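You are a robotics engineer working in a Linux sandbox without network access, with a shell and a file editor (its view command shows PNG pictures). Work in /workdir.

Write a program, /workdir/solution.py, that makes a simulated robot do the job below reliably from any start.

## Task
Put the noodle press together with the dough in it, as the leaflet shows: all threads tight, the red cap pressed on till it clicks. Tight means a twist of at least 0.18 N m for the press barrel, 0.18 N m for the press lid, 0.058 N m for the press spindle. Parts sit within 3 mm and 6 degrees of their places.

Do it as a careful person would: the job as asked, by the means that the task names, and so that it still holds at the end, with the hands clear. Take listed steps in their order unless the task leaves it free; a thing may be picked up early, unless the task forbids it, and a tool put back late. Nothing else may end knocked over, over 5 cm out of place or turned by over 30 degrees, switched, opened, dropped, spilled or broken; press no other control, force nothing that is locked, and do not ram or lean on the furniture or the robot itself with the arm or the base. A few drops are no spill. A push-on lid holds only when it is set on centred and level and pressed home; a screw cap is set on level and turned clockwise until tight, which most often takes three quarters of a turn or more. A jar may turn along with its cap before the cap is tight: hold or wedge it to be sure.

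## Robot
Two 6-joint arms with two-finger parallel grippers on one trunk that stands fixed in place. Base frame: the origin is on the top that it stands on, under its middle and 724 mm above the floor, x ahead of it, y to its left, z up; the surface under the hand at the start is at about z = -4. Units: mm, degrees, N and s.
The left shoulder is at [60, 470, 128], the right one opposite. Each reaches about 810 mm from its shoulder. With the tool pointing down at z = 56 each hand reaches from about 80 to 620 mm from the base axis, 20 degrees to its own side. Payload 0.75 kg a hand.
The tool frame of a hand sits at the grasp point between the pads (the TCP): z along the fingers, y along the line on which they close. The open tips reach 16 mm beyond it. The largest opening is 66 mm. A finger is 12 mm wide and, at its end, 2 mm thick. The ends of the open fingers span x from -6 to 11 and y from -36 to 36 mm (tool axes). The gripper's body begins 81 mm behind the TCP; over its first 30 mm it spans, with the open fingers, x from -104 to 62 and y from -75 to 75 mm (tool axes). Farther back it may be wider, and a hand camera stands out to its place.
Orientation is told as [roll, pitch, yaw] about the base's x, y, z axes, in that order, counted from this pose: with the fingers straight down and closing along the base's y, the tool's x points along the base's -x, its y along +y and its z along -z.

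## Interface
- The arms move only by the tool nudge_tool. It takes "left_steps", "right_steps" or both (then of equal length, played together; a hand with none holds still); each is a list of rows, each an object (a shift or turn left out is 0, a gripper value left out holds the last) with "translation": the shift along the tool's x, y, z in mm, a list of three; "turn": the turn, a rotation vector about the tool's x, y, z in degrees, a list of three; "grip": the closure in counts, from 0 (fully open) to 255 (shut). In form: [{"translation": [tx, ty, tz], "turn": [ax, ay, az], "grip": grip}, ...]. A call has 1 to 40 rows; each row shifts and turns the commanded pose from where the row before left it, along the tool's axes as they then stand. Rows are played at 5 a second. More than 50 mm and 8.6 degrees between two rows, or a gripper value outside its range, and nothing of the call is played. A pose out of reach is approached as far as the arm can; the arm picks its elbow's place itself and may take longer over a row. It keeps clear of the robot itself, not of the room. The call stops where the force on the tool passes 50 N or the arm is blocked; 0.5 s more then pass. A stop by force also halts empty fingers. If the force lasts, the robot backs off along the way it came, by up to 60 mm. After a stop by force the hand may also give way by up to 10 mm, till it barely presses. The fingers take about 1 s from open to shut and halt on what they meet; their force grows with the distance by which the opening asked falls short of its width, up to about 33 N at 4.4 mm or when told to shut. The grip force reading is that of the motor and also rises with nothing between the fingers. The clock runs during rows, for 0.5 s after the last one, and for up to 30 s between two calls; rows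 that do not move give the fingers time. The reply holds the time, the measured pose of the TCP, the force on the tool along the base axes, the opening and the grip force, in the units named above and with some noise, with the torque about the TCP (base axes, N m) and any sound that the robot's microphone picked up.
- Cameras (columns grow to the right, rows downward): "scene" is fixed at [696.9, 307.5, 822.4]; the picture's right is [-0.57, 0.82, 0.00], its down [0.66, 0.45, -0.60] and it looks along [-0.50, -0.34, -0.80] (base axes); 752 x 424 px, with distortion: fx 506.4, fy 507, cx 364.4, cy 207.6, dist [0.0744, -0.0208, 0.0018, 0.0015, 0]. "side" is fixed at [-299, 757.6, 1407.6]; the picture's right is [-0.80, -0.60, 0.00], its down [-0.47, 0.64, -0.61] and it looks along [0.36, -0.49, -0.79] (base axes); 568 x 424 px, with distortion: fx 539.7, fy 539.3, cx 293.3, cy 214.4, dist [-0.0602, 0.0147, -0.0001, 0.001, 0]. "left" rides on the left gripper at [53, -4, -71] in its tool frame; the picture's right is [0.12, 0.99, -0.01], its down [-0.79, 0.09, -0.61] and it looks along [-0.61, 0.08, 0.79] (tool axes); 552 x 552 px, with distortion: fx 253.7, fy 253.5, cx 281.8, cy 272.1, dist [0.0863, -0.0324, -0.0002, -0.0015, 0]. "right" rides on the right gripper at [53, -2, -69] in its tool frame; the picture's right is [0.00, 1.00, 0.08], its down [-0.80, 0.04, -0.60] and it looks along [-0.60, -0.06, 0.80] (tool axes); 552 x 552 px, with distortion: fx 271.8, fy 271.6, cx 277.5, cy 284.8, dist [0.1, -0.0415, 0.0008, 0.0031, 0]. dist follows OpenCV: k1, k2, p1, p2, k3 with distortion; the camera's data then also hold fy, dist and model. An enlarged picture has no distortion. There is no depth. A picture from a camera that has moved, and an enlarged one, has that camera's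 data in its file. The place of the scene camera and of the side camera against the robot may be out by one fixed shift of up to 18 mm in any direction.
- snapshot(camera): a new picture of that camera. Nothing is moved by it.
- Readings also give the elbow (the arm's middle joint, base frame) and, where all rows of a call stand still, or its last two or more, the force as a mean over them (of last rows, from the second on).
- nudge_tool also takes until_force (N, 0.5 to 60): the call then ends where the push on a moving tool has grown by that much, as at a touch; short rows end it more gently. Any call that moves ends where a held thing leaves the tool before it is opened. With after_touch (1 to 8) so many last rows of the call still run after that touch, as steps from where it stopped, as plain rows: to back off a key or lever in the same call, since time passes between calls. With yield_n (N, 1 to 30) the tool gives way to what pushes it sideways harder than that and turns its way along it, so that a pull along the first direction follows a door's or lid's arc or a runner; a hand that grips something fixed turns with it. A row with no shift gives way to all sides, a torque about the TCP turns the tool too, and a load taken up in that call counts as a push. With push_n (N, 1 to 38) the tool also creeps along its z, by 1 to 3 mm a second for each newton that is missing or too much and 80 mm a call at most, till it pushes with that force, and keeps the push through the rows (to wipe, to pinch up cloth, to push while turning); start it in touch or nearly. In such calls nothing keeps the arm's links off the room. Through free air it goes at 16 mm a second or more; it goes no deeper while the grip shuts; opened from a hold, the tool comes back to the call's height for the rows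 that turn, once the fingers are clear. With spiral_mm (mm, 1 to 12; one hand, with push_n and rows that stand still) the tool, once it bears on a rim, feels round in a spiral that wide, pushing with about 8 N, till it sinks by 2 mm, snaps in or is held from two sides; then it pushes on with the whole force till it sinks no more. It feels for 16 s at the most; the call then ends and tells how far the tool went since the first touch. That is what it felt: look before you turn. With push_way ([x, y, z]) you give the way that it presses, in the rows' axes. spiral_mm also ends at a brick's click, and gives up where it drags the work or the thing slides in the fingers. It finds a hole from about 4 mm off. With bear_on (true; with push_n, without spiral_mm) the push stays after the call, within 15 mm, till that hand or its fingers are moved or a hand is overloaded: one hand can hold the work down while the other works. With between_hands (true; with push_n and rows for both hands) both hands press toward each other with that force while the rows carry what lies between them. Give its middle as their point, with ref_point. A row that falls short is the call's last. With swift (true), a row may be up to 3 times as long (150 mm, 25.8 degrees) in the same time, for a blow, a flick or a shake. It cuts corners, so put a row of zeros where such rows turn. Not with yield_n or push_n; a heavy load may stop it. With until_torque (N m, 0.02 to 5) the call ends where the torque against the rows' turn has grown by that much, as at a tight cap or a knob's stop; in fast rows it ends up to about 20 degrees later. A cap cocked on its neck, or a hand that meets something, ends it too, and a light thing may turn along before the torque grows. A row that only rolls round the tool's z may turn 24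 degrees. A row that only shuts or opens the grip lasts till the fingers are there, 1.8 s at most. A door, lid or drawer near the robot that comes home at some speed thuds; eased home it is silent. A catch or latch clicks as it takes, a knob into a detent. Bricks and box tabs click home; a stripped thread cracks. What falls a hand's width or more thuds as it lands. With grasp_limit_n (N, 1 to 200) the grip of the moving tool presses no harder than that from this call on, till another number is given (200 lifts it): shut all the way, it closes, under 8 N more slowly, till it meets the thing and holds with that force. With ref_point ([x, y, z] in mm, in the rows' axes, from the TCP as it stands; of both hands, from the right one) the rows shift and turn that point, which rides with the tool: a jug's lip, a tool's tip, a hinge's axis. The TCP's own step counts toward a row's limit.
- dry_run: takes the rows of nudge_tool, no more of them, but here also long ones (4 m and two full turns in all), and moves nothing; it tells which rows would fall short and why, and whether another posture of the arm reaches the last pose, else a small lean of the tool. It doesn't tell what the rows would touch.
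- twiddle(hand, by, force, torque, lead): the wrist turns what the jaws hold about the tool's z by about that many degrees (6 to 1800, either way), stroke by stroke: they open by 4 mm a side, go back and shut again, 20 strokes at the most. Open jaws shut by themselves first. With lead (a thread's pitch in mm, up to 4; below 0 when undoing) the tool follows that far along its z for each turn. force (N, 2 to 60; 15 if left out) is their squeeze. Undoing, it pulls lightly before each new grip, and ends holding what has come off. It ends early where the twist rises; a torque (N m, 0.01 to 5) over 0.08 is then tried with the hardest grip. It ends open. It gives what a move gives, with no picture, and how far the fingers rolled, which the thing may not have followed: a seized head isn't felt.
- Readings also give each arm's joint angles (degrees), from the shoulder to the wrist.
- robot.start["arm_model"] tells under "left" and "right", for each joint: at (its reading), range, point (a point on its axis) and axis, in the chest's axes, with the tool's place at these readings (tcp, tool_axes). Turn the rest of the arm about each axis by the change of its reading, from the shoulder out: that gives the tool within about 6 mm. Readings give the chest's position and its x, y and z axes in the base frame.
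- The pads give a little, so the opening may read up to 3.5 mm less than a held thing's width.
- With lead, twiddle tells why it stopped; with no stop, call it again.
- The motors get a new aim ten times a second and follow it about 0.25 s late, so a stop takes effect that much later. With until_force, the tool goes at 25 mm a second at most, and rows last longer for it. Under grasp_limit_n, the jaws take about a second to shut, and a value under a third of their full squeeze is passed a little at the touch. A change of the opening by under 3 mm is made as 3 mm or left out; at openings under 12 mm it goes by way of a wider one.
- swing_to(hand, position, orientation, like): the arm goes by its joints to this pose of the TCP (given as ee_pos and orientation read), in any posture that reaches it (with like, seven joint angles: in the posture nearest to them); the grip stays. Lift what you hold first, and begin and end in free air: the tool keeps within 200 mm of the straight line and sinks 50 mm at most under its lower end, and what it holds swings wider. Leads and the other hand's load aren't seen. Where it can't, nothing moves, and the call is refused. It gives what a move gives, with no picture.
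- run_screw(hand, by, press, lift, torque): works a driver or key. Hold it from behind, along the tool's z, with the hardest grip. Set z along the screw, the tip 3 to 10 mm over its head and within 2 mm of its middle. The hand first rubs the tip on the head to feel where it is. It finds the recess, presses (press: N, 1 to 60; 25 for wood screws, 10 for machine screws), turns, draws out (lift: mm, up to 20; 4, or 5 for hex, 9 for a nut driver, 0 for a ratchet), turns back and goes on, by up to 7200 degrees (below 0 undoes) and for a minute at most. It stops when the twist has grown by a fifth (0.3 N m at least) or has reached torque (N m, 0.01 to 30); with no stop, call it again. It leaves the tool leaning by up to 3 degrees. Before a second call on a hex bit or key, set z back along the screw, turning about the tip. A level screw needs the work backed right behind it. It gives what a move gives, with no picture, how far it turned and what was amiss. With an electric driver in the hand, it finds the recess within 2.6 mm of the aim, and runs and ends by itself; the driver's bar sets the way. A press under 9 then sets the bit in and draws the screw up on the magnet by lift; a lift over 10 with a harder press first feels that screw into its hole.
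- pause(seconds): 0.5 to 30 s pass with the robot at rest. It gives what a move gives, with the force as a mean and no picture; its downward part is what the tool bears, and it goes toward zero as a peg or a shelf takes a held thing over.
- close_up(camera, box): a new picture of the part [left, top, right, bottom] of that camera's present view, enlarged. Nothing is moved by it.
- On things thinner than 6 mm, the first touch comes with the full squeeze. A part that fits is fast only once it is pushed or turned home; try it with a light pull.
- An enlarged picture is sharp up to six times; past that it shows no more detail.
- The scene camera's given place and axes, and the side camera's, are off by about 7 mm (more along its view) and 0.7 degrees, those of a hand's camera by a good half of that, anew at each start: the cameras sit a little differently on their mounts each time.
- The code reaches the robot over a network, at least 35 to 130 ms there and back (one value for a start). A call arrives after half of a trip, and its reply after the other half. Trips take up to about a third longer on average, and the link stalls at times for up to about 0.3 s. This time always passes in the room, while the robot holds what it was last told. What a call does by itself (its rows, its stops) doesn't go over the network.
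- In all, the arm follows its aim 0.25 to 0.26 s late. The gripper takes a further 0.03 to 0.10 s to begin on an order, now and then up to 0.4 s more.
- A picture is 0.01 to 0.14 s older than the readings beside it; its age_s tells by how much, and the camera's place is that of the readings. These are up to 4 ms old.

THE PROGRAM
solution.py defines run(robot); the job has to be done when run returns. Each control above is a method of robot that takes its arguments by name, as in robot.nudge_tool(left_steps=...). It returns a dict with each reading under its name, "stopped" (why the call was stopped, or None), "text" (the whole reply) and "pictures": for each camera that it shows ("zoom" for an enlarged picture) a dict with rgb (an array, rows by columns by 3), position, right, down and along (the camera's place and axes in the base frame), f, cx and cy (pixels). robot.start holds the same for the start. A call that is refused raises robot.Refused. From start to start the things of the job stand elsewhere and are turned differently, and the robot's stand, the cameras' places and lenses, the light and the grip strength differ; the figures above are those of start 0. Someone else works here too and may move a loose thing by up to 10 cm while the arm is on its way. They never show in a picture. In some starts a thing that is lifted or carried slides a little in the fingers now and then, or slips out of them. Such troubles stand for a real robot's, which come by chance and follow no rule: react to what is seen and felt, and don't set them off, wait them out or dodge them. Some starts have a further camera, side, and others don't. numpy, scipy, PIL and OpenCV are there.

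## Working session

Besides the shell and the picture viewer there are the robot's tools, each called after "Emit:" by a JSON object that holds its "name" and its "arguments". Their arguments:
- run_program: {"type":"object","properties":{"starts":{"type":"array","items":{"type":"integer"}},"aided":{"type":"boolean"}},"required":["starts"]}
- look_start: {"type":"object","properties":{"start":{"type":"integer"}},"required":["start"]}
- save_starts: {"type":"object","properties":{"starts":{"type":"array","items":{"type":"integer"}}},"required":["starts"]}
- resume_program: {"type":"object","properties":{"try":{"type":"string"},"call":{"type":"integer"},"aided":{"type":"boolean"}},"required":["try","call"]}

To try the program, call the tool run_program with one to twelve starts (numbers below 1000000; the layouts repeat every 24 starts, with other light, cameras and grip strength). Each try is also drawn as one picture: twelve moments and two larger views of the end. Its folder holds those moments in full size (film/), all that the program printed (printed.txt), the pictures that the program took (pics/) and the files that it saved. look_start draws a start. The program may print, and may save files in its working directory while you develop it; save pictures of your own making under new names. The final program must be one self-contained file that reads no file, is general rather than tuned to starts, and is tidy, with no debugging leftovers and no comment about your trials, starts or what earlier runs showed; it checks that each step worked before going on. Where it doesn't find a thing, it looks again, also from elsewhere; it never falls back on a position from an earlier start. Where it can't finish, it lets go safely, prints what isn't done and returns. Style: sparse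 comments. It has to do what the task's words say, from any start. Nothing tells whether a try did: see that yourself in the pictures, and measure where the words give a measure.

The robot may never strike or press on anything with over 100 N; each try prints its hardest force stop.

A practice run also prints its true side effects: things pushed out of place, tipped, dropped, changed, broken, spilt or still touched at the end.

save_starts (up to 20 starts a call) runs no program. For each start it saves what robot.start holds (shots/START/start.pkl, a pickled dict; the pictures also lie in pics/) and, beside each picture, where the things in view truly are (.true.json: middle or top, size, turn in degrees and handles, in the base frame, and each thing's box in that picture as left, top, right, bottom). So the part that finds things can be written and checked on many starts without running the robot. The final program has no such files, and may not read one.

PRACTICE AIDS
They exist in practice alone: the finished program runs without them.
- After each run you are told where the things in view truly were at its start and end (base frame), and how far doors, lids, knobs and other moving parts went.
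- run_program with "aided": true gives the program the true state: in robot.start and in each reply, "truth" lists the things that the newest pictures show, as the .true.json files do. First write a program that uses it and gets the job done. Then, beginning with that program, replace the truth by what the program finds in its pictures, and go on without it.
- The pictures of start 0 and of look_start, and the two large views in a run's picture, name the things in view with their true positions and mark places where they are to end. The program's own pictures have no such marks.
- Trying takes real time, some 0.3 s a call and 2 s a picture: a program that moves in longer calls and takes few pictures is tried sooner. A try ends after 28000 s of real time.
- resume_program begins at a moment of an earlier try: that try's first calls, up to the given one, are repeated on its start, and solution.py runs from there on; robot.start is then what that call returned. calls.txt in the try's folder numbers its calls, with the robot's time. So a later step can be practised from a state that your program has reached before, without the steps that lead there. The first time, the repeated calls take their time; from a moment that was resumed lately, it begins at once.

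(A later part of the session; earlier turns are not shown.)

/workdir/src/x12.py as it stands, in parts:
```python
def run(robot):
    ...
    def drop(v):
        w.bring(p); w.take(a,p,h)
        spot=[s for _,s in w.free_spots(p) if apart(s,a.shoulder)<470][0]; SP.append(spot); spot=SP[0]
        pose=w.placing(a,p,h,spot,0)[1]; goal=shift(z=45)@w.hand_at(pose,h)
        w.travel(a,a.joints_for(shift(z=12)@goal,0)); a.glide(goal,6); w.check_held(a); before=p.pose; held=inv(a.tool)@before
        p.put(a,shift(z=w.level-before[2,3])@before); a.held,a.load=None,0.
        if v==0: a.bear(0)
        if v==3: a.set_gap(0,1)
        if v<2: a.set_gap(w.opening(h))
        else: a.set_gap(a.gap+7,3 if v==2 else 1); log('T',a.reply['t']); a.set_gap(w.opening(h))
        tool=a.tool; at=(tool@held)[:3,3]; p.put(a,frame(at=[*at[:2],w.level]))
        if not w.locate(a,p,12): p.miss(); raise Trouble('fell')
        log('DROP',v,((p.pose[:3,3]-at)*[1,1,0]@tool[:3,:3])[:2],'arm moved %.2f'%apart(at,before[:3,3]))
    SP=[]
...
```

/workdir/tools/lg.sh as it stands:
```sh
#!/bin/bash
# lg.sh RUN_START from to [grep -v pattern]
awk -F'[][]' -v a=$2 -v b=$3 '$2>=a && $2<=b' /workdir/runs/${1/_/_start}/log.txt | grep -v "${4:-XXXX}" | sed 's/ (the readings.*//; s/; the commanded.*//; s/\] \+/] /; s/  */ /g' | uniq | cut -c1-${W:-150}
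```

```bash
cd /workdir; for s in 73 67; do for v in 0 1 2 3; do echo $s v$v $(grep -h "DROP $v" runs/026_start$s/log.txt | sed 's/.*DROP . //; s/arm moved /m/'); done; grep -h 'gap (0,3)' runs/026_start$s/log.txt | sed 's/\] .* h/ h/; s/> F.* gap//' | xargs; done; tools/lg.sh 026_67 61 125 'fit s\|glide\|gap\|settle\|-> \|locate\|held' | head -30; python tools/rs.py 026 | grep -v close
```

```text
73 v0 [ 2.32 -0.19] m0.97 [0.71 0.57] m0.70 [ 0.56 -0.5 ] m0.33 [-0.42 -0.29] m0.39 [ 0.36 -0.02] m0.91
73 v1 [0.93 0.56] m0.99 [1.09 0.11] m0.15 [1.66 0.05] m1.02 [ 0.82 -0.6 ] m0.61 [-0.75 -0.06] m1.33
73 v2 [1.2 1.05] m1.59 [ 0.96 -0.01] m0.27 [1.16 0.4 ] m0.31 [ 0.69 -0.46] m0.18 [0.24 1.46] m1.53
73 v3 [ 1.15 -0.75] m2.11 [0.58 0.23] m0.86 [0.69 0.37] m0.54 [-0.16 0.88] m0.73 [0.93 0.39] m0.34
[92 h160 34.9 2.4N [106 h-120 32.6 0.2N [119 h-120 33.3 6.9N [133 h-120 32.6 11.0N [148 h-120 33.0 2.1N [162 h-120 33.3 12.7N [175 h-120 33.6 13.4N [189 h-120 34.6 2.8N [204 h-120 33.0 11.7N [220 h-120 32.6 6.3N [233 h-120 33.0 2.6N [251 h-120 34.2 2.0N [266 h-120 34.2 2.0N [280 h-120 31.4 7.3N [308 h-120 31.4 0.6N [336 h-120 34.2 1.4N [351 h-120 31.0 9.1N [404 h-140 34.6 2.1N [418 h-120 34.2 11.0N [433 h-120 33.3 13.5N [447 h-120 34.6 2.6N [464 h-119 34.9 2.2N [478 h-120 32.0 1.3N
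67 v0 [ 1.38 -0.22] m0.42 [ 0.13 -0.32] m1.15 [ 1.65 -0.1 ] m0.53 [0.11 0.19] m1.47 [1.59 0.63] m1.29
67 v1 [ 0.17 -0.27] m1.01 [1.24 0.61] m0.61 [1.17 0.38] m0.67 [0.39 0.9 ] m0.37 [ 0.84 -0.1 ] m0.67
67 v2 [1.15 0.25] m0.48 [0.77 1. ] m1.13 [ 2.43 -0.67] m0.87 [0.96 0.28] m0.46 [0.56 0.57] m0.36
67 v3 [ 1.98 -0.72] m0.28 [-0.17 0.07] m0.37 [-0.06 0.36] m0.66 [0.65 0.24] m0.47 [ 1.38 -0.85] m0.82
[91 h-120 32.5 3.2N [105 h-160 31.8 11.0N [120 h-160 32.5 4.1N [134 h-160 30.8 1.6N [162 h-160 31.5 11.2N [177 h-160 33.2 2.2N [191 h-160 30.8 11.6N [237 h-160 31.1 3.1N [269 h-160 31.5 4.8N [282 h-160 31.1 2.1N [328 h-160 32.5 3.4N [342 h-161 33.9 2.4N [357 h-160 32.5 3.7N [371 h-160 32.2 3.7N [384 h-160 34.3 1.6N [402 h-160 30.1 3.7N [448 h-160 34.6 1.9N [463 h-160 32.5 3.2N [477 h-160 31.5 2.5N [490 h-160 32.2 4.4N [504 h-160 32.5 3.5N [519 h-160 34.6 1.7N [535 h-161 31.8 12.9N [548 h-160 30.1 3.2N [576 h-160 31.5 4.2N [590 h-160 32.2 3.6N
[61] find cap [-4. -2. -3.] tilt 2/0 marks 0.78 0.00 136
[61] find die [ 4. -3. 8.] tilt 2/0 marks 0.70 0.28 138
[61] find stand [-5. -2. 4.] tilt 0/0 marks 0.64 0.13 141
[61] find piston [-4. -2. 9.] tilt 1/0 marks 0.67 0.33 142
[61] find lid [-1. 2. 6.] tilt 0/0 marks 0.76 0.38 144
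[61] find dough [ 17. -15. 7.] tilt 0/0 marks 0.84 0.44 145
[61] find barrel [-2. -8. 4.] tilt 93/93 marks 0.62 0.34 152
[61] find handle [-2. -2. 2.] tilt 8/15 marks 0.63 0.18 157
[61] find spindle [-1. 0. -0.] tilt 2/0 marks 0.46 0.32 159
[61] scale 0.944 0.948 level 9.8 [4.0, 74.0] <[345.4 -33.1 0. ] z[0. 0.] h3>
[61] SAVED ready call 61 real 159
[61] site [ 373.21 -171.81 9.83]
[61] move barrel
[61] take left barrel (72,54,-80.57,10,3.00)
[70] TRUE barrel [451.0, 301.0, 31.0] -69.0 93 
[71] TRUE barrel [451.0, 301.0, 53.0] -64.0 93 
[72] set_down left <[ 244.5 -199. 9.8] z[0. 0.] h140>
[73] TRUE barrel [245.0, -194.0, 71.0] 140.0 4 
[75] TRUE barrel [249.0, -193.0, 53.0] 140.0 5 
[76] TRUE barrel [249.0, -196.0, 50.0] 140.0 3 
[76] let_go left 66.00
[78] TRUE barrel [249.0, -195.0, 49.0] 139.0 0 
[80] take right dough (36,39,0,0,3.00)
[92] TRUE dough [362.0, -82.0, 51.0] 61.0 0 
[94] TRUE dough [375.0, -362.0, 89.0] 21.0 1 
[95] TRUE dough [375.0, -362.0, 76.0] 21.0 1 
[98] TRUE dough [375.0, -363.0, 27.0] 17.0 0 
[99] DROP 0 [ 1.38 -0.22] arm moved 0.42
[99] take right dough (36,39,0,0,3.00)
[105] TRUE dough [374.0, -360.0, 27.0] 18.0 0 
== 67 (L19) FAIL after [] 599 calls 1085.0 s
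== 73 (L1) FAIL after [] 487 calls 870.1 s
    377 take right dough | the dough is not where it was
```

```bash
cd /workdir && cat build.sh && wc -l src/*
```

```text
#!/bin/bash
# build.sh [experiment] : with an argument, appends the dev instrumentation and the experiment
cd /workdir; if [ -n "$1" ]; then cat src/[a-w]_*.py src/x_dev.py src/$1.py > solution.py; else cat src/[a-w]_*.py > solution.py; fi; python -c "compile(open('solution.py').read(),'s','exec')"
    87 src/a_base.py
   147 src/b_shapes.py
    25 src/c_parts.py
   186 src/d_fit.py
   230 src/e_arm.py
    95 src/f_calib.py
   202 src/g_world.py
   151 src/h_sight.py
   143 src/i_seek.py
   122 src/j_hands.py
   169 src/k_plan.py
   179 src/l_press.py
    89 src/m_job.py
    44 src/x0.py
    44 src/x1.py
    20 src/x10.py
    26 src/x11.py
    20 src/x12.py
    21 src/x2.py
    57 src/x3.py
    24 src/x4.py
    17 src/x5.py
    28 src/x6.py
    19 src/x7.py
    30 src/x8.py
    20 src/x9.py
   113 src/x_dev.py
     0 src/xx.py
  2308 total
```

```bash
cd /workdir && cat src/a_base.py src/b_shapes.py src/c_parts.py
```

```text
import collections
import itertools
import math

import cv2
import numpy as np
from scipy.spatial.transform import Rotation

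X, Y, Z = np.eye(3)
DOWN = np.diag([-1.0, 1.0, -1.0])


# ---------------------------------------------------------------- frames

def unit(v):
    return v / np.maximum(np.linalg.norm(v, axis=-1, keepdims=True), 1e-12)


def length(v):
    return float(np.linalg.norm(v))


def apart(a, b):
    """The distance between points as seen from above."""
    return np.linalg.norm((np.asarray(a) - b)[..., :2], axis=-1)


def best_of(marked):
    return max(marked, key=lambda entry: entry[0])


def rot(vector):
    return cv2.Rodrigues(np.asarray(vector, float))[0]


def rotvec(matrix):
    return Rotation.from_matrix(matrix[:3, :3]).as_rotvec()


def frame(axes=None, at=(0, 0, 0)):
    m = np.eye(4)
    if axes is not None:
        m[:3, :3] = axes[:3, :3]
    m[:3, 3] = at
    return m


def shift(x=0.0, y=0.0, z=0.0):
    return frame(at=(x, y, z))


def turn(axis, degrees):
    return frame(rot(np.asarray(axis) * math.radians(degrees)))


def inv(m):
    return frame(m[:3, :3].T, -m[:3, :3].T @ m[:3, 3])


def carry(m, points):
    return np.asarray(points, float) @ m[:3, :3].T + m[:3, 3]


def moved(m, twist):
    """The frame shifted by twist[:3] and turned about its own origin by twist[3:]."""
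    return frame(rot(twist[3:6]) @ m[:3, :3], m[:3, 3] + twist[:3])


def difference(a, b):
    return np.r_[a[:3, 3] - b[:3, 3], rotvec(a[:3, :3] @ b[:3, :3].T)]


def angle_between(a, b):
    return math.degrees(math.atan2(length(np.cross(a, b)), float(np.dot(a, b))))


def heading(v):
    return math.degrees(math.atan2(v[1], v[0]))


def wrapped(degrees, period=360.0):
    return (degrees + period / 2) % period - period / 2


def swing(a, b):
    """The least rotation that takes direction a to direction b."""
    return turn(unit(np.cross(a, b)), angle_between(a, b))


# ---------------------------------------------------------------- shapes

class Lathe:
    """A solid of revolution, given to within rough mm by an anticlockwise outline of (radius, height)."""

    def __init__(self, outline, place=None, smooth=(), rough=0.1):
        self.a, self.rough = np.array(outline, float), rough
        self.d = np.roll(self.a, -1, axis=0) - self.a
        self.normal = unit(self.d[:, ::-1] * [1, -1])
        self.corner_normal = unit(self.normal + np.roll(self.normal, 1, axis=0))
        self.creases = [i for i, (r, _) in enumerate(self.a) if r > 0 and i not in smooth]
        self.place = np.eye(4) if place is None else place

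    def edges(self, eye, step):
        """Points, tangents, outward normals and outline positions of creases and silhouettes."""
        spot, phi, normal, upright = [], [], [], []
        far, toward = math.hypot(eye[0], eye[1]), math.atan2(eye[1], eye[0])
        for i, (r, z) in enumerate(self.a):
            count = int(np.clip(2 * math.pi * r / step, 12, 120)) if r > 0 else 0
            ring = (np.arange(count) + 0.37 * i) * 2 * math.pi / max(count, 1)
            if i not in self.creases:
                facing = np.c_[far * np.cos(ring - toward) - r, 0 * ring + eye[2] - z] @ self.normal[[i - 1, i]].T
                ring = ring[facing.prod(axis=1) < 0]
            spot += [i] * len(ring)
            phi += list(ring)
            normal += [self.corner_normal[i]] * len(ring)
            upright += [False] * len(ring)
        for i, (a, d, n) in enumerate(zip(self.a, self.d, self.normal)):
            reach = n[0] * a[0] + n[1] * (a[1] - eye[2])
            if n[0] > 0.05 and abs(reach) < n[0] * far:
                count = max(1, round(length(d) / step))
                for side in (-1, 1):
                    spot += list(i + (np.arange(count) + 0.5) / count)
                    phi += [toward + side * math.acos(reach / (n[0] * far))] * count
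                    normal += [n] * count
                    upright += [True] * count
        spot, phi = np.array(spot, float), np.array(phi)
        out = np.c_[np.cos(phi), np.sin(phi), 0 * phi]
        along = spun(unit(self.d[spot.astype(int)]), out)
        tangents = np.where(np.array(upright)[:, None], along, np.cross(Z, out))
        return spun(self.outline_at(spot), out), tangents, spun(np.array(normal), out), spot

    def outline_at(self, spot):
        return self.a[spot.astype(int)] + self.d[spot.astype(int)] * (spot % 1)[:, None]

    def on_outline(self, r, z):
        r, z = r - self.a[:, 0], z - self.a[:, 1]
        along = (r * self.d[:, 0] + z * self.d[:, 1]) / (self.d ** 2).sum(1)
        return (along >= 0) & (along <= 1) & (abs(r * self.normal[:, 0] + z * self.normal[:, 1]) < 0.01)

    def hides(self, points, eye):
        (x, y, z), (dx, dy, dz) = points.T[:, :, None], (eye - points).T[:, :, None]
        nr, nz = self.normal.T
        rest = (self.normal * self.a).sum(1) - nz * z
        a = nr ** 2 * (dx * dx + dy * dy) - (nz * dz) ** 2 + 1e-9
        b = nr ** 2 * (x * dx + y * dy) + rest * nz * dz
        root = np.sqrt(np.maximum(b * b - a * (nr ** 2 * (x * x + y * y) - rest ** 2), 0))
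        t = np.array([-b - root, -b + root]) / a
        hit = (t > 0) & (t < 1) & self.on_outline(np.hypot(x + t * dx, y + t * dy), z + t * dz)
        return hit.any(axis=(0, 2))


class Square(Lathe):
    """Like a Lathe, but of square section; the outline gives half the width."""

    FACES = np.array([X, Y, -X, -Y])

    def edges(self, eye, step):
        rows = []
        for out in self.FACES:
            side = np.cross(Z, out)
            for i in self.creases:
                (r, z), (nr, nz) = self.a[i], self.corner_normal[i]
                for u in np.linspace(-0.8, 0.8, max(3, round(2 * r / step))):
                    rows.append((r * (out + u * side) + z * Z, side, nr * out + nz * Z, i))
            for i, (a, d, n) in enumerate(zip(self.a, self.d, self.normal)):
                if a[0] > 0 and abs(n[0]) > 0.9:
                    for u in np.linspace(0.1, 0.9, max(3, round(length(d) / step))):
                        r, z = a + u * d
                        rows.append((r * (out + side) + z * Z, Z, n[0] * (out + side), i + u))
        return tuple(np.array(column, float) for column in zip(*rows))

    def hides(self, points, eye):
        (x, y, z), (dx, dy, dz) = points.T[:, :, None], (eye - points).T[:, :, None]
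        nr, nz = self.normal.T
        r, dr = np.array([x, y, -x, -y]), np.array([dx, dy, -dx, -dy])
        t = ((self.normal * self.a).sum(1) - nr * r - nz * z) / (nr * dr + nz * dz + 1e-9)
        wide = np.maximum(abs(x + t * dx), abs(y + t * dy))
        return ((t > 0) & (t < 1) & self.on_outline(wide, z + t * dz)).any(axis=(0, 2))


class Fingers:
    """The outline of both fingers as the hand's own camera sees it, in the tool frame."""

    CORNERS = np.array([[16.27, 18.98, -24], [8.49, 1.68, 15.09], [8.56, 0.01, 15.04],
                        [-1.19, -0.11, 14.79], [-22.61, 5.85, -44]])
    place, rough = np.eye(4), 0.1

    def __init__(self, gap):
        self.sides = [(self.CORNERS + Y * gap / 2) * [1, side, 1] for side in (-1, 1)]

    def edges(self, eye, step):
        rows = [(a + u * (b - a), unit(b - a), Z, 0)
                for side in self.sides for a, b, count in zip(side, side[1:], (24, 2, 12, 24))
                for u in np.linspace(0, 1, count + 2)[1:-1]]
        return tuple(np.array(column, float) for column in zip(*rows))

    def hides(self, points, eye):
        return np.zeros(len(points), bool)

    def cover(self, view, tool):
        for side in self.sides:
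            p = view.project(carry(tool, side))
            p[[0, 4]] = p[[1, 3]] + 12000 * unit(p[[0, 4]] - p[[1, 3]])
            cv2.fillPoly(view.free, [np.int32(p)], 0)
            cv2.polylines(view.free, [np.int32(p)], False, 0, 7)


def spun(rz, out):
    return out * rz[:, :1] + Z * rz[:, 1:]


class Body:
    """A shape, which is a list of solids, at a pose and a scale."""

    def __init__(self, solids, pose, scale):
        self.solids, self.pose, self.scale = solids, pose, scale

    def local(self, solid, points):
        return carry(inv(solid.place), carry(inv(self.pose), points) / self.scale)

    def hides(self, points, eye):
        return np.any([s.hides(self.local(s, points), self.local(s, eye)) for s in self.solids], axis=0)

    def edges(self, eye, step):
        """Points and tangents of the edges that can be seen from eye."""
        found = []
        for k, solid in enumerate(self.solids):
            points, tangents, normals, spot = solid.edges(self.local(solid, eye), step)
            axes = (self.pose @ solid.place)[:3, :3].T
            points = carry(self.pose, carry(solid.place, points) * self.scale)
            found.append((points, tangents @ axes, normals @ axes, spot + 100 * k))
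        points, tangents, normals, spot = map(np.concatenate, zip(*found))
        seen = ~self.hides(points + 0.08 * normals, eye)
        return points[seen], tangents[seen], spot[seen]


# ---------------------------------------------------------------- the press's shapes, at full scale

STAND = [Lathe([(54, 0), (70, 0), (72, 3.3), (72, 10), (70.05, 13.1), (53.95, 13.1), (51.95, 10.4), (51.95, 3.3)],
               smooth=(0, 1)),
         Lathe([(19, 54.3), (35.9, 54.3), (35.9, 62), (26.3, 62), (26.3, 72), (25.2, 74), (23.7, 72.7), (23.7, 70),
                (19, 70)], smooth=(4, 7))]
DIE = [Lathe([(0, 0), (22, 0), (22.9, 0.9), (22.9, 9.1), (22.05, 10), (0, 10)], smooth=(1,))]
BARREL = [Lathe([(28.1, 0), (30.5, 0), (30.5, 15), (28.5, 17.1), (27, 17.1), (27, 82.8), (26.9, 94.3), (26.1, 95),
                 (24.7, 95), (23.6, 94), (23.6, 12.1), (27.1, 12.1), (27.1, 1)])]
DOUGH = [Lathe([(0, 0), (13.5, 0.1), (17.5, 2.1), (19.4, 6.2), (19.7, 25), (19.5, 43.5), (17.7, 47.8), (14, 49.9),
                (0, 50)], smooth=range(9), rough=0.9)]
PISTON = [Lathe([(0, 0), (21.9, 0), (22.9, 1), (22.9, 10.9), (21.9, 12), (7, 12), (7, 24.9), (6, 26), (0, 26)],
                smooth=(1,))]
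LID = [Lathe([(27.2, 0), (31, 0), (31, 15.9), (29, 18), (13, 18), (12.9, 29.9), (7.8, 30), (6.5, 28.8), (6.5, 12),
              (27.2, 12)], smooth=(8,))]
SPINDLE = [Lathe([(0, 0), (5.4, 0), (6, 0.6), (6, 55), (10.72, 55), (10.72, 67.1), (0, 67.1)], smooth=(1,)),
           Lathe([(0, 80.6), (2.96, 80.6), (2.96, 90.2), (2, 91.3), (0, 91.3)], smooth=(1,)),
           Square([(0, 67.25), (4.27, 67.25), (4.27, 80.45), (0, 80.45)])]
HANDLE = [Square([(5.35, -7), (10.4, -7), (10.4, 7), (5.35, 7)], shift(z=7))] + [
    Lathe([(0, 10.4), (4.1, 10.4), (4.1, 26), (6.7, 26), (6.7, 64), (4.8, 66), (0, 66)], shift(z=7) @ turn(Y, way))
    for way in (90, -90)]
CAP = [Lathe([(0, 0), (10.05, 0), (10.05, 10.8), (6.7, 15.05), (3.6, 16.25), (0, 16.45)], smooth=(3, 4), rough=0.2)]
BOARD = np.array([170.0, 410.0, 12.0])  # half its depth, half its length, its thickness
```

```bash
cd /workdir && cat src/e_arm.py src/f_calib.py
```

```text
# ---------------------------------------------------------------- arms

LINKS = np.array([[0, 0, 0], [0, 0, 0], [59.55, 0, 300], [0, 0, 200], [0, 0, 100], [0, 0, 199.72]])
JOINT_AXES = (Z, Y, Y, Z, Y, Z)
JOINT_LOW = np.radians([-170, -23, 34, -130, 14, -171])
JOINT_HIGH = np.radians([170, 66, 165, 130, 123, 171])
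USUAL_JOINTS = np.radians([0, 20, 70, 0, 90, 0])
# Prior spread of joint offsets, joint gains, sag per N m, base shift and camera mount.
ERROR_SPREAD = np.r_[np.radians([2, 1, 1, 4, 2.5, 1.5]), [0.003] * 6, np.radians([0.03, 0.1]),
                     [1.5] * 3, [0.4, 0.3, 0.6], np.radians([0.1] * 3)]
GIVE = np.radians([0, 0.165, 0.14, 0.5, 0.5, 0])
WIDEST = 66.0


class Trouble(Exception):
    """A step did not go as planned."""


class Kinematics:
    """One arm's chain, as its motors read it and, with the estimated errors, as it truly stands."""

    def __init__(self, shoulder):
        self.shoulder = shoulder
        self.errors = np.zeros(len(ERROR_SPREAD))

    def forward(self, q):
        axes, at, lines = np.eye(3), self.shoulder, []
        for link, axis, angle in zip(LINKS, JOINT_AXES, q):
            at = at + axes @ link
            axes = axes @ rot(axis * angle)
            lines.append((axes @ axis, at))
        return frame(axes, at), *np.swapaxes(lines, 0, 1)

    def inverse(self, pose, roll=0.0):
        wrist = pose[:3, 3] - LINKS[5, 2] * pose[:3, 2] - self.shoulder
        upper, fore, far = length(LINKS[2]), 300.0, length(wrist)
        crook = math.atan2(LINKS[2, 0], LINKS[2, 2])
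        bend = math.acos(max(-1.0, min(1.0, (far ** 2 - upper ** 2 - fore ** 2) / (2 * upper * fore))))
        lean = math.acos(wrist[2] / far) - math.atan2(fore * math.sin(bend), upper + fore * math.cos(bend))
        waist = math.atan2(wrist[1], wrist[0])
        m = (rot(Z * waist) @ rot(Y * (lean + bend))).T @ pose[:3, :3]
        return np.array([waist, lean - crook, bend + crook, math.atan2(m[1, 2], m[0, 2]),
                         math.acos(np.clip(m[2, 2], -1, 1)),
                         roll + wrapped(math.atan2(m[2, 1], -m[2, 0]) - roll, 2 * math.pi)])

    def jacobian(self, q, point):
        _, axes, origins = self.forward(q)
        return np.hstack([np.cross(axes, point - origins), axes]).T

    def gravity(self, q, load=0.0):
        pose, axes, o = self.forward(q)
        centres = np.array([0.3 * o[1] + 0.7 * o[2], (o[2] + o[3]) / 2, (o[3] + o[4]) / 2,
                            carry(pose, [-8, 0, -116]), o[5]])
        weights = 0.00981 * np.array([0.8, 0.32, 0.41, 0.72, load]) * (np.arange(1, 6) >= np.arange(6)[:, None])
        lever = weights @ centres - weights.sum(1)[:, None] * o
        return lever[:, 0] * axes[:, 1] - lever[:, 1] * axes[:, 0]

    def error_terms(self, q, load):
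        return np.hstack([np.eye(6), np.diag(q - USUAL_JOINTS), np.diag(self.gravity(q, load) - 4)[:, 1:3]])

    def true_pose(self, q, load=0.0):
        return shift(*self.errors[14:17]) @ self.forward(q + self.error_terms(q, load) @ self.errors[:14])[0]

    def true_inverse(self, pose, roll=0.0, load=0.0):
        q = self.inverse(shift(*-self.errors[14:17]) @ pose, roll)
        return q - self.error_terms(q - self.errors[:6], load) @ self.errors[:14]

    def lag(self, q, load):
        """How far the joints' aims have to lead them: against gravity, and either way against friction."""
        torque = self.gravity(q, load)
        return -GIVE * torque, np.radians([0.27, 0.12 + 0.075 * abs(torque[1]), 0.42, 0.07, 0.05, 0.25])


def within_limits(q, margin=0.0):
    return bool(np.all(q > JOINT_LOW + math.radians(margin)) and np.all(q < JOINT_HIGH - math.radians(margin)))


def dense(stops):
    return np.vstack([stops[0]] + [np.linspace(a, b, 2 + int((abs(b - a) * [20, 20, 20, 8, 8, 6]).max()))[1:]
                                   for a, b in zip(stops, stops[1:])])


def row(step):
    return {"translation": step[:3, 3].tolist(), "turn": np.degrees(rotvec(step)).tolist()}


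class Arm(Kinematics):
    def __init__(self, robot, name):
        start, model = robot.start, robot.start["arm_model"][name]
        chest = frame(np.array(start["chest axes"]).T, start["chest position"])
        super().__init__(np.round(chest[:3, 3]) + model["point"][1])
        self.robot, self.name, self.side = robot, name, np.sign(self.shoulder[1])
        self.lens = start["pictures"].get(name) or robot.snapshot(camera=name)["pictures"][name]
        tool = chest @ frame(np.array(model["tool_axes"]).T, model["tcp"])
        self.given_mount = inv(frame(rot(rotvec(tool)), tool[:3, 3])) @ camera_pose(self.lens)
        self.mount = self.given_mount
        self.load, self.held, self.clicked = 0.0, None, False
        self.read(start)
        self.forget_aim()

    def read(self, reply):
        self.reply = reply
        self.gap = reply[self.name + "_finger_gap"]
        axes = Rotation.from_euler("xyz", reply[self.name + "_orientation"], degrees=True).as_matrix() @ DOWN
        pose = frame(axes, reply[self.name + "_ee_pos"])
        q = np.radians(np.delete(reply[self.name + "_joint angles"], 2))
        q[[0, 3, 5]] *= -self.side
        weight = np.repeat([1 / 0.08, 1 / 0.0007], 3)
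        self.q = q + np.linalg.lstsq(np.vstack([self.jacobian(q, pose[:3, 3]) * weight[:, None], np.eye(6) / 0.0005]),
                                     np.r_[difference(pose, self.forward(q)[0]) * weight, np.zeros(6)], rcond=None)[0]
        return reply

    @property
    def tool(self):
        return self.true_pose(self.q, self.load)

    @property
    def camera(self):
        return self.tool @ moved(self.mount, self.errors[17:])

    def joints_for(self, pose, roll=None):
        return self.true_inverse(pose, self.q[5] if roll is None else roll, self.load)

    def play(self, rows, **options):
        self.read(self.robot.nudge_tool(**{self.name + "_steps": rows}, **options))
        self.clicked |= "snap" in self.reply["text"] or "click" in self.reply["text"]
        if self.reply["stopped"]:
            self.forget_aim()
        return self.reply

    def forget_aim(self):
        self.aim, self.unsure = self.q + self.lag(self.q, self.load)[0], True

    def steer(self, aims, still=1, **options):
        """Play rows through these joint aims."""
        poses = [self.forward(q)[0] for q in [self.aim, *aims]]
        rows = [row(inv(a) @ b) for a, b in zip(poses, poses[1:])] + [{}] * still
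        self.aim = aims[-1]
        for first in range(0, len(rows), 40):
            if self.play(rows[first:first + 40], **options)["stopped"]:
                raise Trouble(f"the {self.name} arm was stopped: {self.reply['stopped']}")

    def follow(self, path, speed=30.0, free=True):
        """Follow a path of joint readings, at most speed mm a row, easing in and out."""
        path = dense([self.q, *path])
        poses = [self.forward(q)[0] for q in path]
        steps = np.array([difference(b, a) for a, b in zip(poses, poses[1:])])
        cost = np.maximum(np.linalg.norm(steps[:, :3], axis=1) / speed, np.linalg.norm(steps[:, 3:], axis=1) / 0.125)
        cost = np.r_[0, np.cumsum(np.maximum(cost, abs(np.diff(path[:, 2])) / 0.12) + 1e-6)]
        pace = np.convolve(np.ones(math.ceil(cost[-1])), np.ones(3 if cost[-1] * speed > 12 else 2))
        marks = np.cumsum(pace) / pace.sum() * cost[-1]
        aims, last = [], self.q
        sag, friction = self.lag(last, self.load)
        way = np.clip((self.aim - last - sag) / friction, -1, 1)
        for q in np.array([np.interp(marks, cost, joint) for joint in path.T]).T:
            sag, friction = self.lag(q, self.load)
            way, last = np.clip(way + 6 * (q - last) / friction, -1, 1), q
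            aims.append(q + sag + 0.95 * way * friction)
        self.steer(aims)
        if free:
            self.learn_aim(poses[-1])

    def learn_aim(self, expected):
        """The commanded pose cannot be read, so it is tracked by where free moves end."""
        miss = difference(self.forward(self.q)[0], expected)
        self.unsure |= length(miss[:3]) > 5 or length(miss[3:]) > 0.025
        miss *= 1 if self.unsure else np.repeat([0.4, 0.15], 3)
        self.aim, self.unsure = self.inverse(moved(self.forward(self.aim)[0], miss), self.aim[5]), False

    def line(self, start, goal, roll):
        step = difference(goal, start)
        path = []
        for share in np.linspace(0, 1, 2 + int(length(step[:3]) / 12 + length(step[3:]) / 0.1))[1:]:
            path.append(self.joints_for(moved(start, share * step), roll))
            roll = path[-1][5]
        return path

    def glide(self, goal, speed=12.0, free=True):
        self.follow(self.line(self.tool, goal, self.q[5]), speed, free)

    def miss(self, goal, point):
        return difference(goal @ shift(*point), self.tool @ shift(*point))

    def settle(self, goal, point, across, height, tries=6):
        """Come down to the goal. The joints stick on short moves, so a miss is mended by a new approach."""
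        for attempt in range(tries):
            if attempt:
                self.glide(shift(z=9) @ goal, 6, free=False)
            self.glide(goal, 6 if attempt else 10)
            miss, slack = self.miss(goal, point), 1 + 0.12 * attempt
            if length(miss[:2]) < across * slack and abs(miss[2]) < height * slack and length(miss[3:]) < 0.02:
                return True
        return False

    def bear(self, force):
        """Press straight down from where the tool stands, with about this force."""
        torque = -force / 1000 * self.jacobian(self.q, self.forward(self.q)[0][:3, 3])[2]
        sag, friction = self.lag(self.q, self.load)
        aim = self.q + sag + GIVE * torque + 0.6 * friction * np.clip(torque, -1, 1)
        self.steer(list(np.linspace(self.aim, np.r_[aim[:5], self.aim[5]], 2 + int(force / 5))[1:]), still=0)

    def set_gap(self, gap, force=200):
        grip = int(np.clip(round(255 * (1 - gap / WIDEST)), 0, 255))
        self.play([{"grip": grip}, {}, {}], grasp_limit_n=force)

    def snap_round(self, points):
        lens, p = self.lens, carry(inv(self.camera), points)
        p = np.clip(p[:, :2] / np.maximum(p[:, 2:], 5), -1.15, 1.15)
        r = np.minimum((p ** 2).sum(1, keepdims=True), 1.3)
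        p = p * (1 + lens["dist"][0] * r + lens["dist"][1] * r * r) * lens["f"] + [lens["cx"], lens["cy"]]
        p /= len(lens["rgb"])
        side = np.clip(np.ptp(p, axis=0).max(), 0.2, 1)
        return self.snap(*np.clip((p.min(0) + p.max(0) - side) / 2, 0, 1 - side), side)

    def snap(self, left, top, side):
        """An enlarged picture of a square, given in shares of the hand camera's view."""
        left, top, side = (int(share * len(self.lens["rgb"])) for share in (left, top, side))
        box = [left, top, left + side, top + side]
        picture = self.robot.close_up(camera=self.name, box=box)["pictures"]["zoom"]
        self.q = self.inverse(camera_pose(picture) @ inv(self.given_mount), self.q[5])
        view = View(picture["rgb"], picture["f"], (picture["cx"], picture["cy"]), self.camera)
        Fingers(self.gap).cover(view, self.tool)
        return view


def camera_pose(picture):
    axes = np.array([picture["right"], picture["down"], picture["along"]]).T
    return frame(rot(rotvec(axes)), picture["position"])


# ---------------------------------------------------------------- calibration

def calibrate_mount(arm):
    """Find the camera's true place on the hand from the outline of the fingers at two openings."""
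    shots = []
    for gap in (24.0, WIDEST):
        arm.set_gap(gap)
        view = arm.snap_round(carry(arm.tool, [[4, -62, 0], [4, 62, 0]]))
        shots.append((View(view.rgb, view.f, view.centre, arm.given_mount), Fingers(arm.gap)))
    mount, support = fit_mount(shots, arm.given_mount)
    if support < 0.6:
        raise Trouble(f"the {arm.name} camera does not show its fingers clearly")
    arm.mount = mount


def fit_mount(shots, given):
    grid = np.stack(np.meshgrid(*[np.arange(-n, n + 1, 1.0) for n in (14, 12, 18)]), -1).reshape(-1, 3)
    merit = -1e-4 * (grid ** 2).sum(1)
    for view, fingers in shots:
        points, _, normals, _ = outline(view, Body([fingers], np.eye(4), 1.0))
        normals *= 4 * np.sign(points[:, 1:2])
        grey, pixels = view.blurred(1.5).mean(2), view.project(points[::2] + grid[:, None])
        merit += np.clip(lookup(grey, pixels - normals[::2]) - lookup(grey, pixels + normals[::2]), -0.4, 0.4).mean(1)
    eye, offset = frame(at=given[:3, 3]), shift(*grid[np.argmax(merit)])

    def hand(x):
        return offset @ moved(eye, x) @ inv(eye)

    spread = np.repeat([1.5, 0.005], 3)
    fit = Fit([view for view, _ in shots], lambda x: [Body([f], hand(x), 1.0) for _, f in shots], spread, paired=True)
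    return inv(hand(fit.x)) @ given, fit.support


class Calibration:
    """Both arms' errors, the parts' scale and the board's height, from sightings of things upright on the board."""

    def __init__(self, arms):
        self.arms, self.sightings = arms, []
        self.scale, self.board = 0.955, 7.0

    def add(self, arm, mark, pose, height, covariance):
        """pose is that of the point which lies height (unscaled) above the foot of the thing called mark."""
        seen = inv(arm.camera) @ pose
        seen[:3, 3] /= self.scale
        noise = covariance[:5, :5] + np.diag([0.3, 0.3, 0.4, 0.003, 0.003]) ** 2
        self.sightings.append((arm, arm.q, arm.error_terms(arm.q, arm.load), mark, seen, height,
                               np.linalg.inv(np.linalg.cholesky(noise))))

    def count(self, arm):
        return sum(sighting[0] is arm for sighting in self.sightings)

    def doubt(self, arm):
        """Roughly by how many radians the arm's camera may still be misjudged."""
        return 0.05 / (1 + self.count(arm)) ** 1.5

    def linearised(self, sighting, marks):
        arm, q, terms, mark, seen, height, whiten = sighting
        size = len(ERROR_SPREAD)
        q = q + terms @ arm.errors[:14]
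        tool = arm.forward(q)[0]
        camera = tool @ moved(arm.mount, arm.errors[17:])
        pose = camera @ frame(seen, seen[:3, 3] * self.scale)
        ray, axes = pose[:3, 3] - camera[:3, 3], tool[:3, :3]
        slope = np.zeros((6, 2 * size + 2 + 2 * len(marks)))
        own = slope[:, self.arms.index(arm) * size:]
        own[:, :14] = arm.jacobian(q, pose[:3, 3]) @ terms
        own[:3, 14:23] = np.hstack([np.eye(3), axes, np.cross(axes.T, ray).T])
        own[3:, 20:23] = axes
        slope[:3, 2 * size:2 * size + 2] = np.c_[ray / self.scale - height * Z, -Z]
        slope[:2, 2 * size + 2 + 2 * marks.index(mark):][:, :2] = -np.eye(2)
        miss = np.r_[pose[:3, 3] + arm.errors[14:17] - (self.board + height * self.scale) * Z, -pose[1, 2], pose[0, 2]]
        return whiten @ slope[:5], whiten @ miss

    def solve(self, rounds=1):
        marks = list(dict.fromkeys(s[3] for s in self.sightings))
        spread = np.r_[ERROR_SPREAD, ERROR_SPREAD, 0.025, 6.0, [1e4] * 2 * len(marks)]
        size = len(ERROR_SPREAD)
        for _ in range(rounds):
            slope, miss = map(np.array, zip(*[self.linearised(s, marks) for s in self.sightings]))
            slope *= spread
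            now = np.r_[self.arms[0].errors, self.arms[1].errors, self.scale - 0.955, self.board - 7.0,
                        np.zeros(2 * len(marks))] / spread
            weight = np.ones(len(miss))
            for _ in range(6):
                a = (slope * weight[:, None, None]).reshape(-1, len(now))
                step = -np.linalg.solve(a.T @ a + np.eye(len(now)), a.T @ (miss * weight[:, None]).ravel() + now)
                self.misses = ((miss + slope @ step) ** 2).sum(1)
                weight = (1 + self.misses / 12) ** -0.5
            step *= spread
            for k, arm in enumerate(self.arms):
                arm.errors = arm.errors + step[k * size:(k + 1) * size]
            self.scale += step[2 * size]
            self.board += step[2 * size + 1]
```

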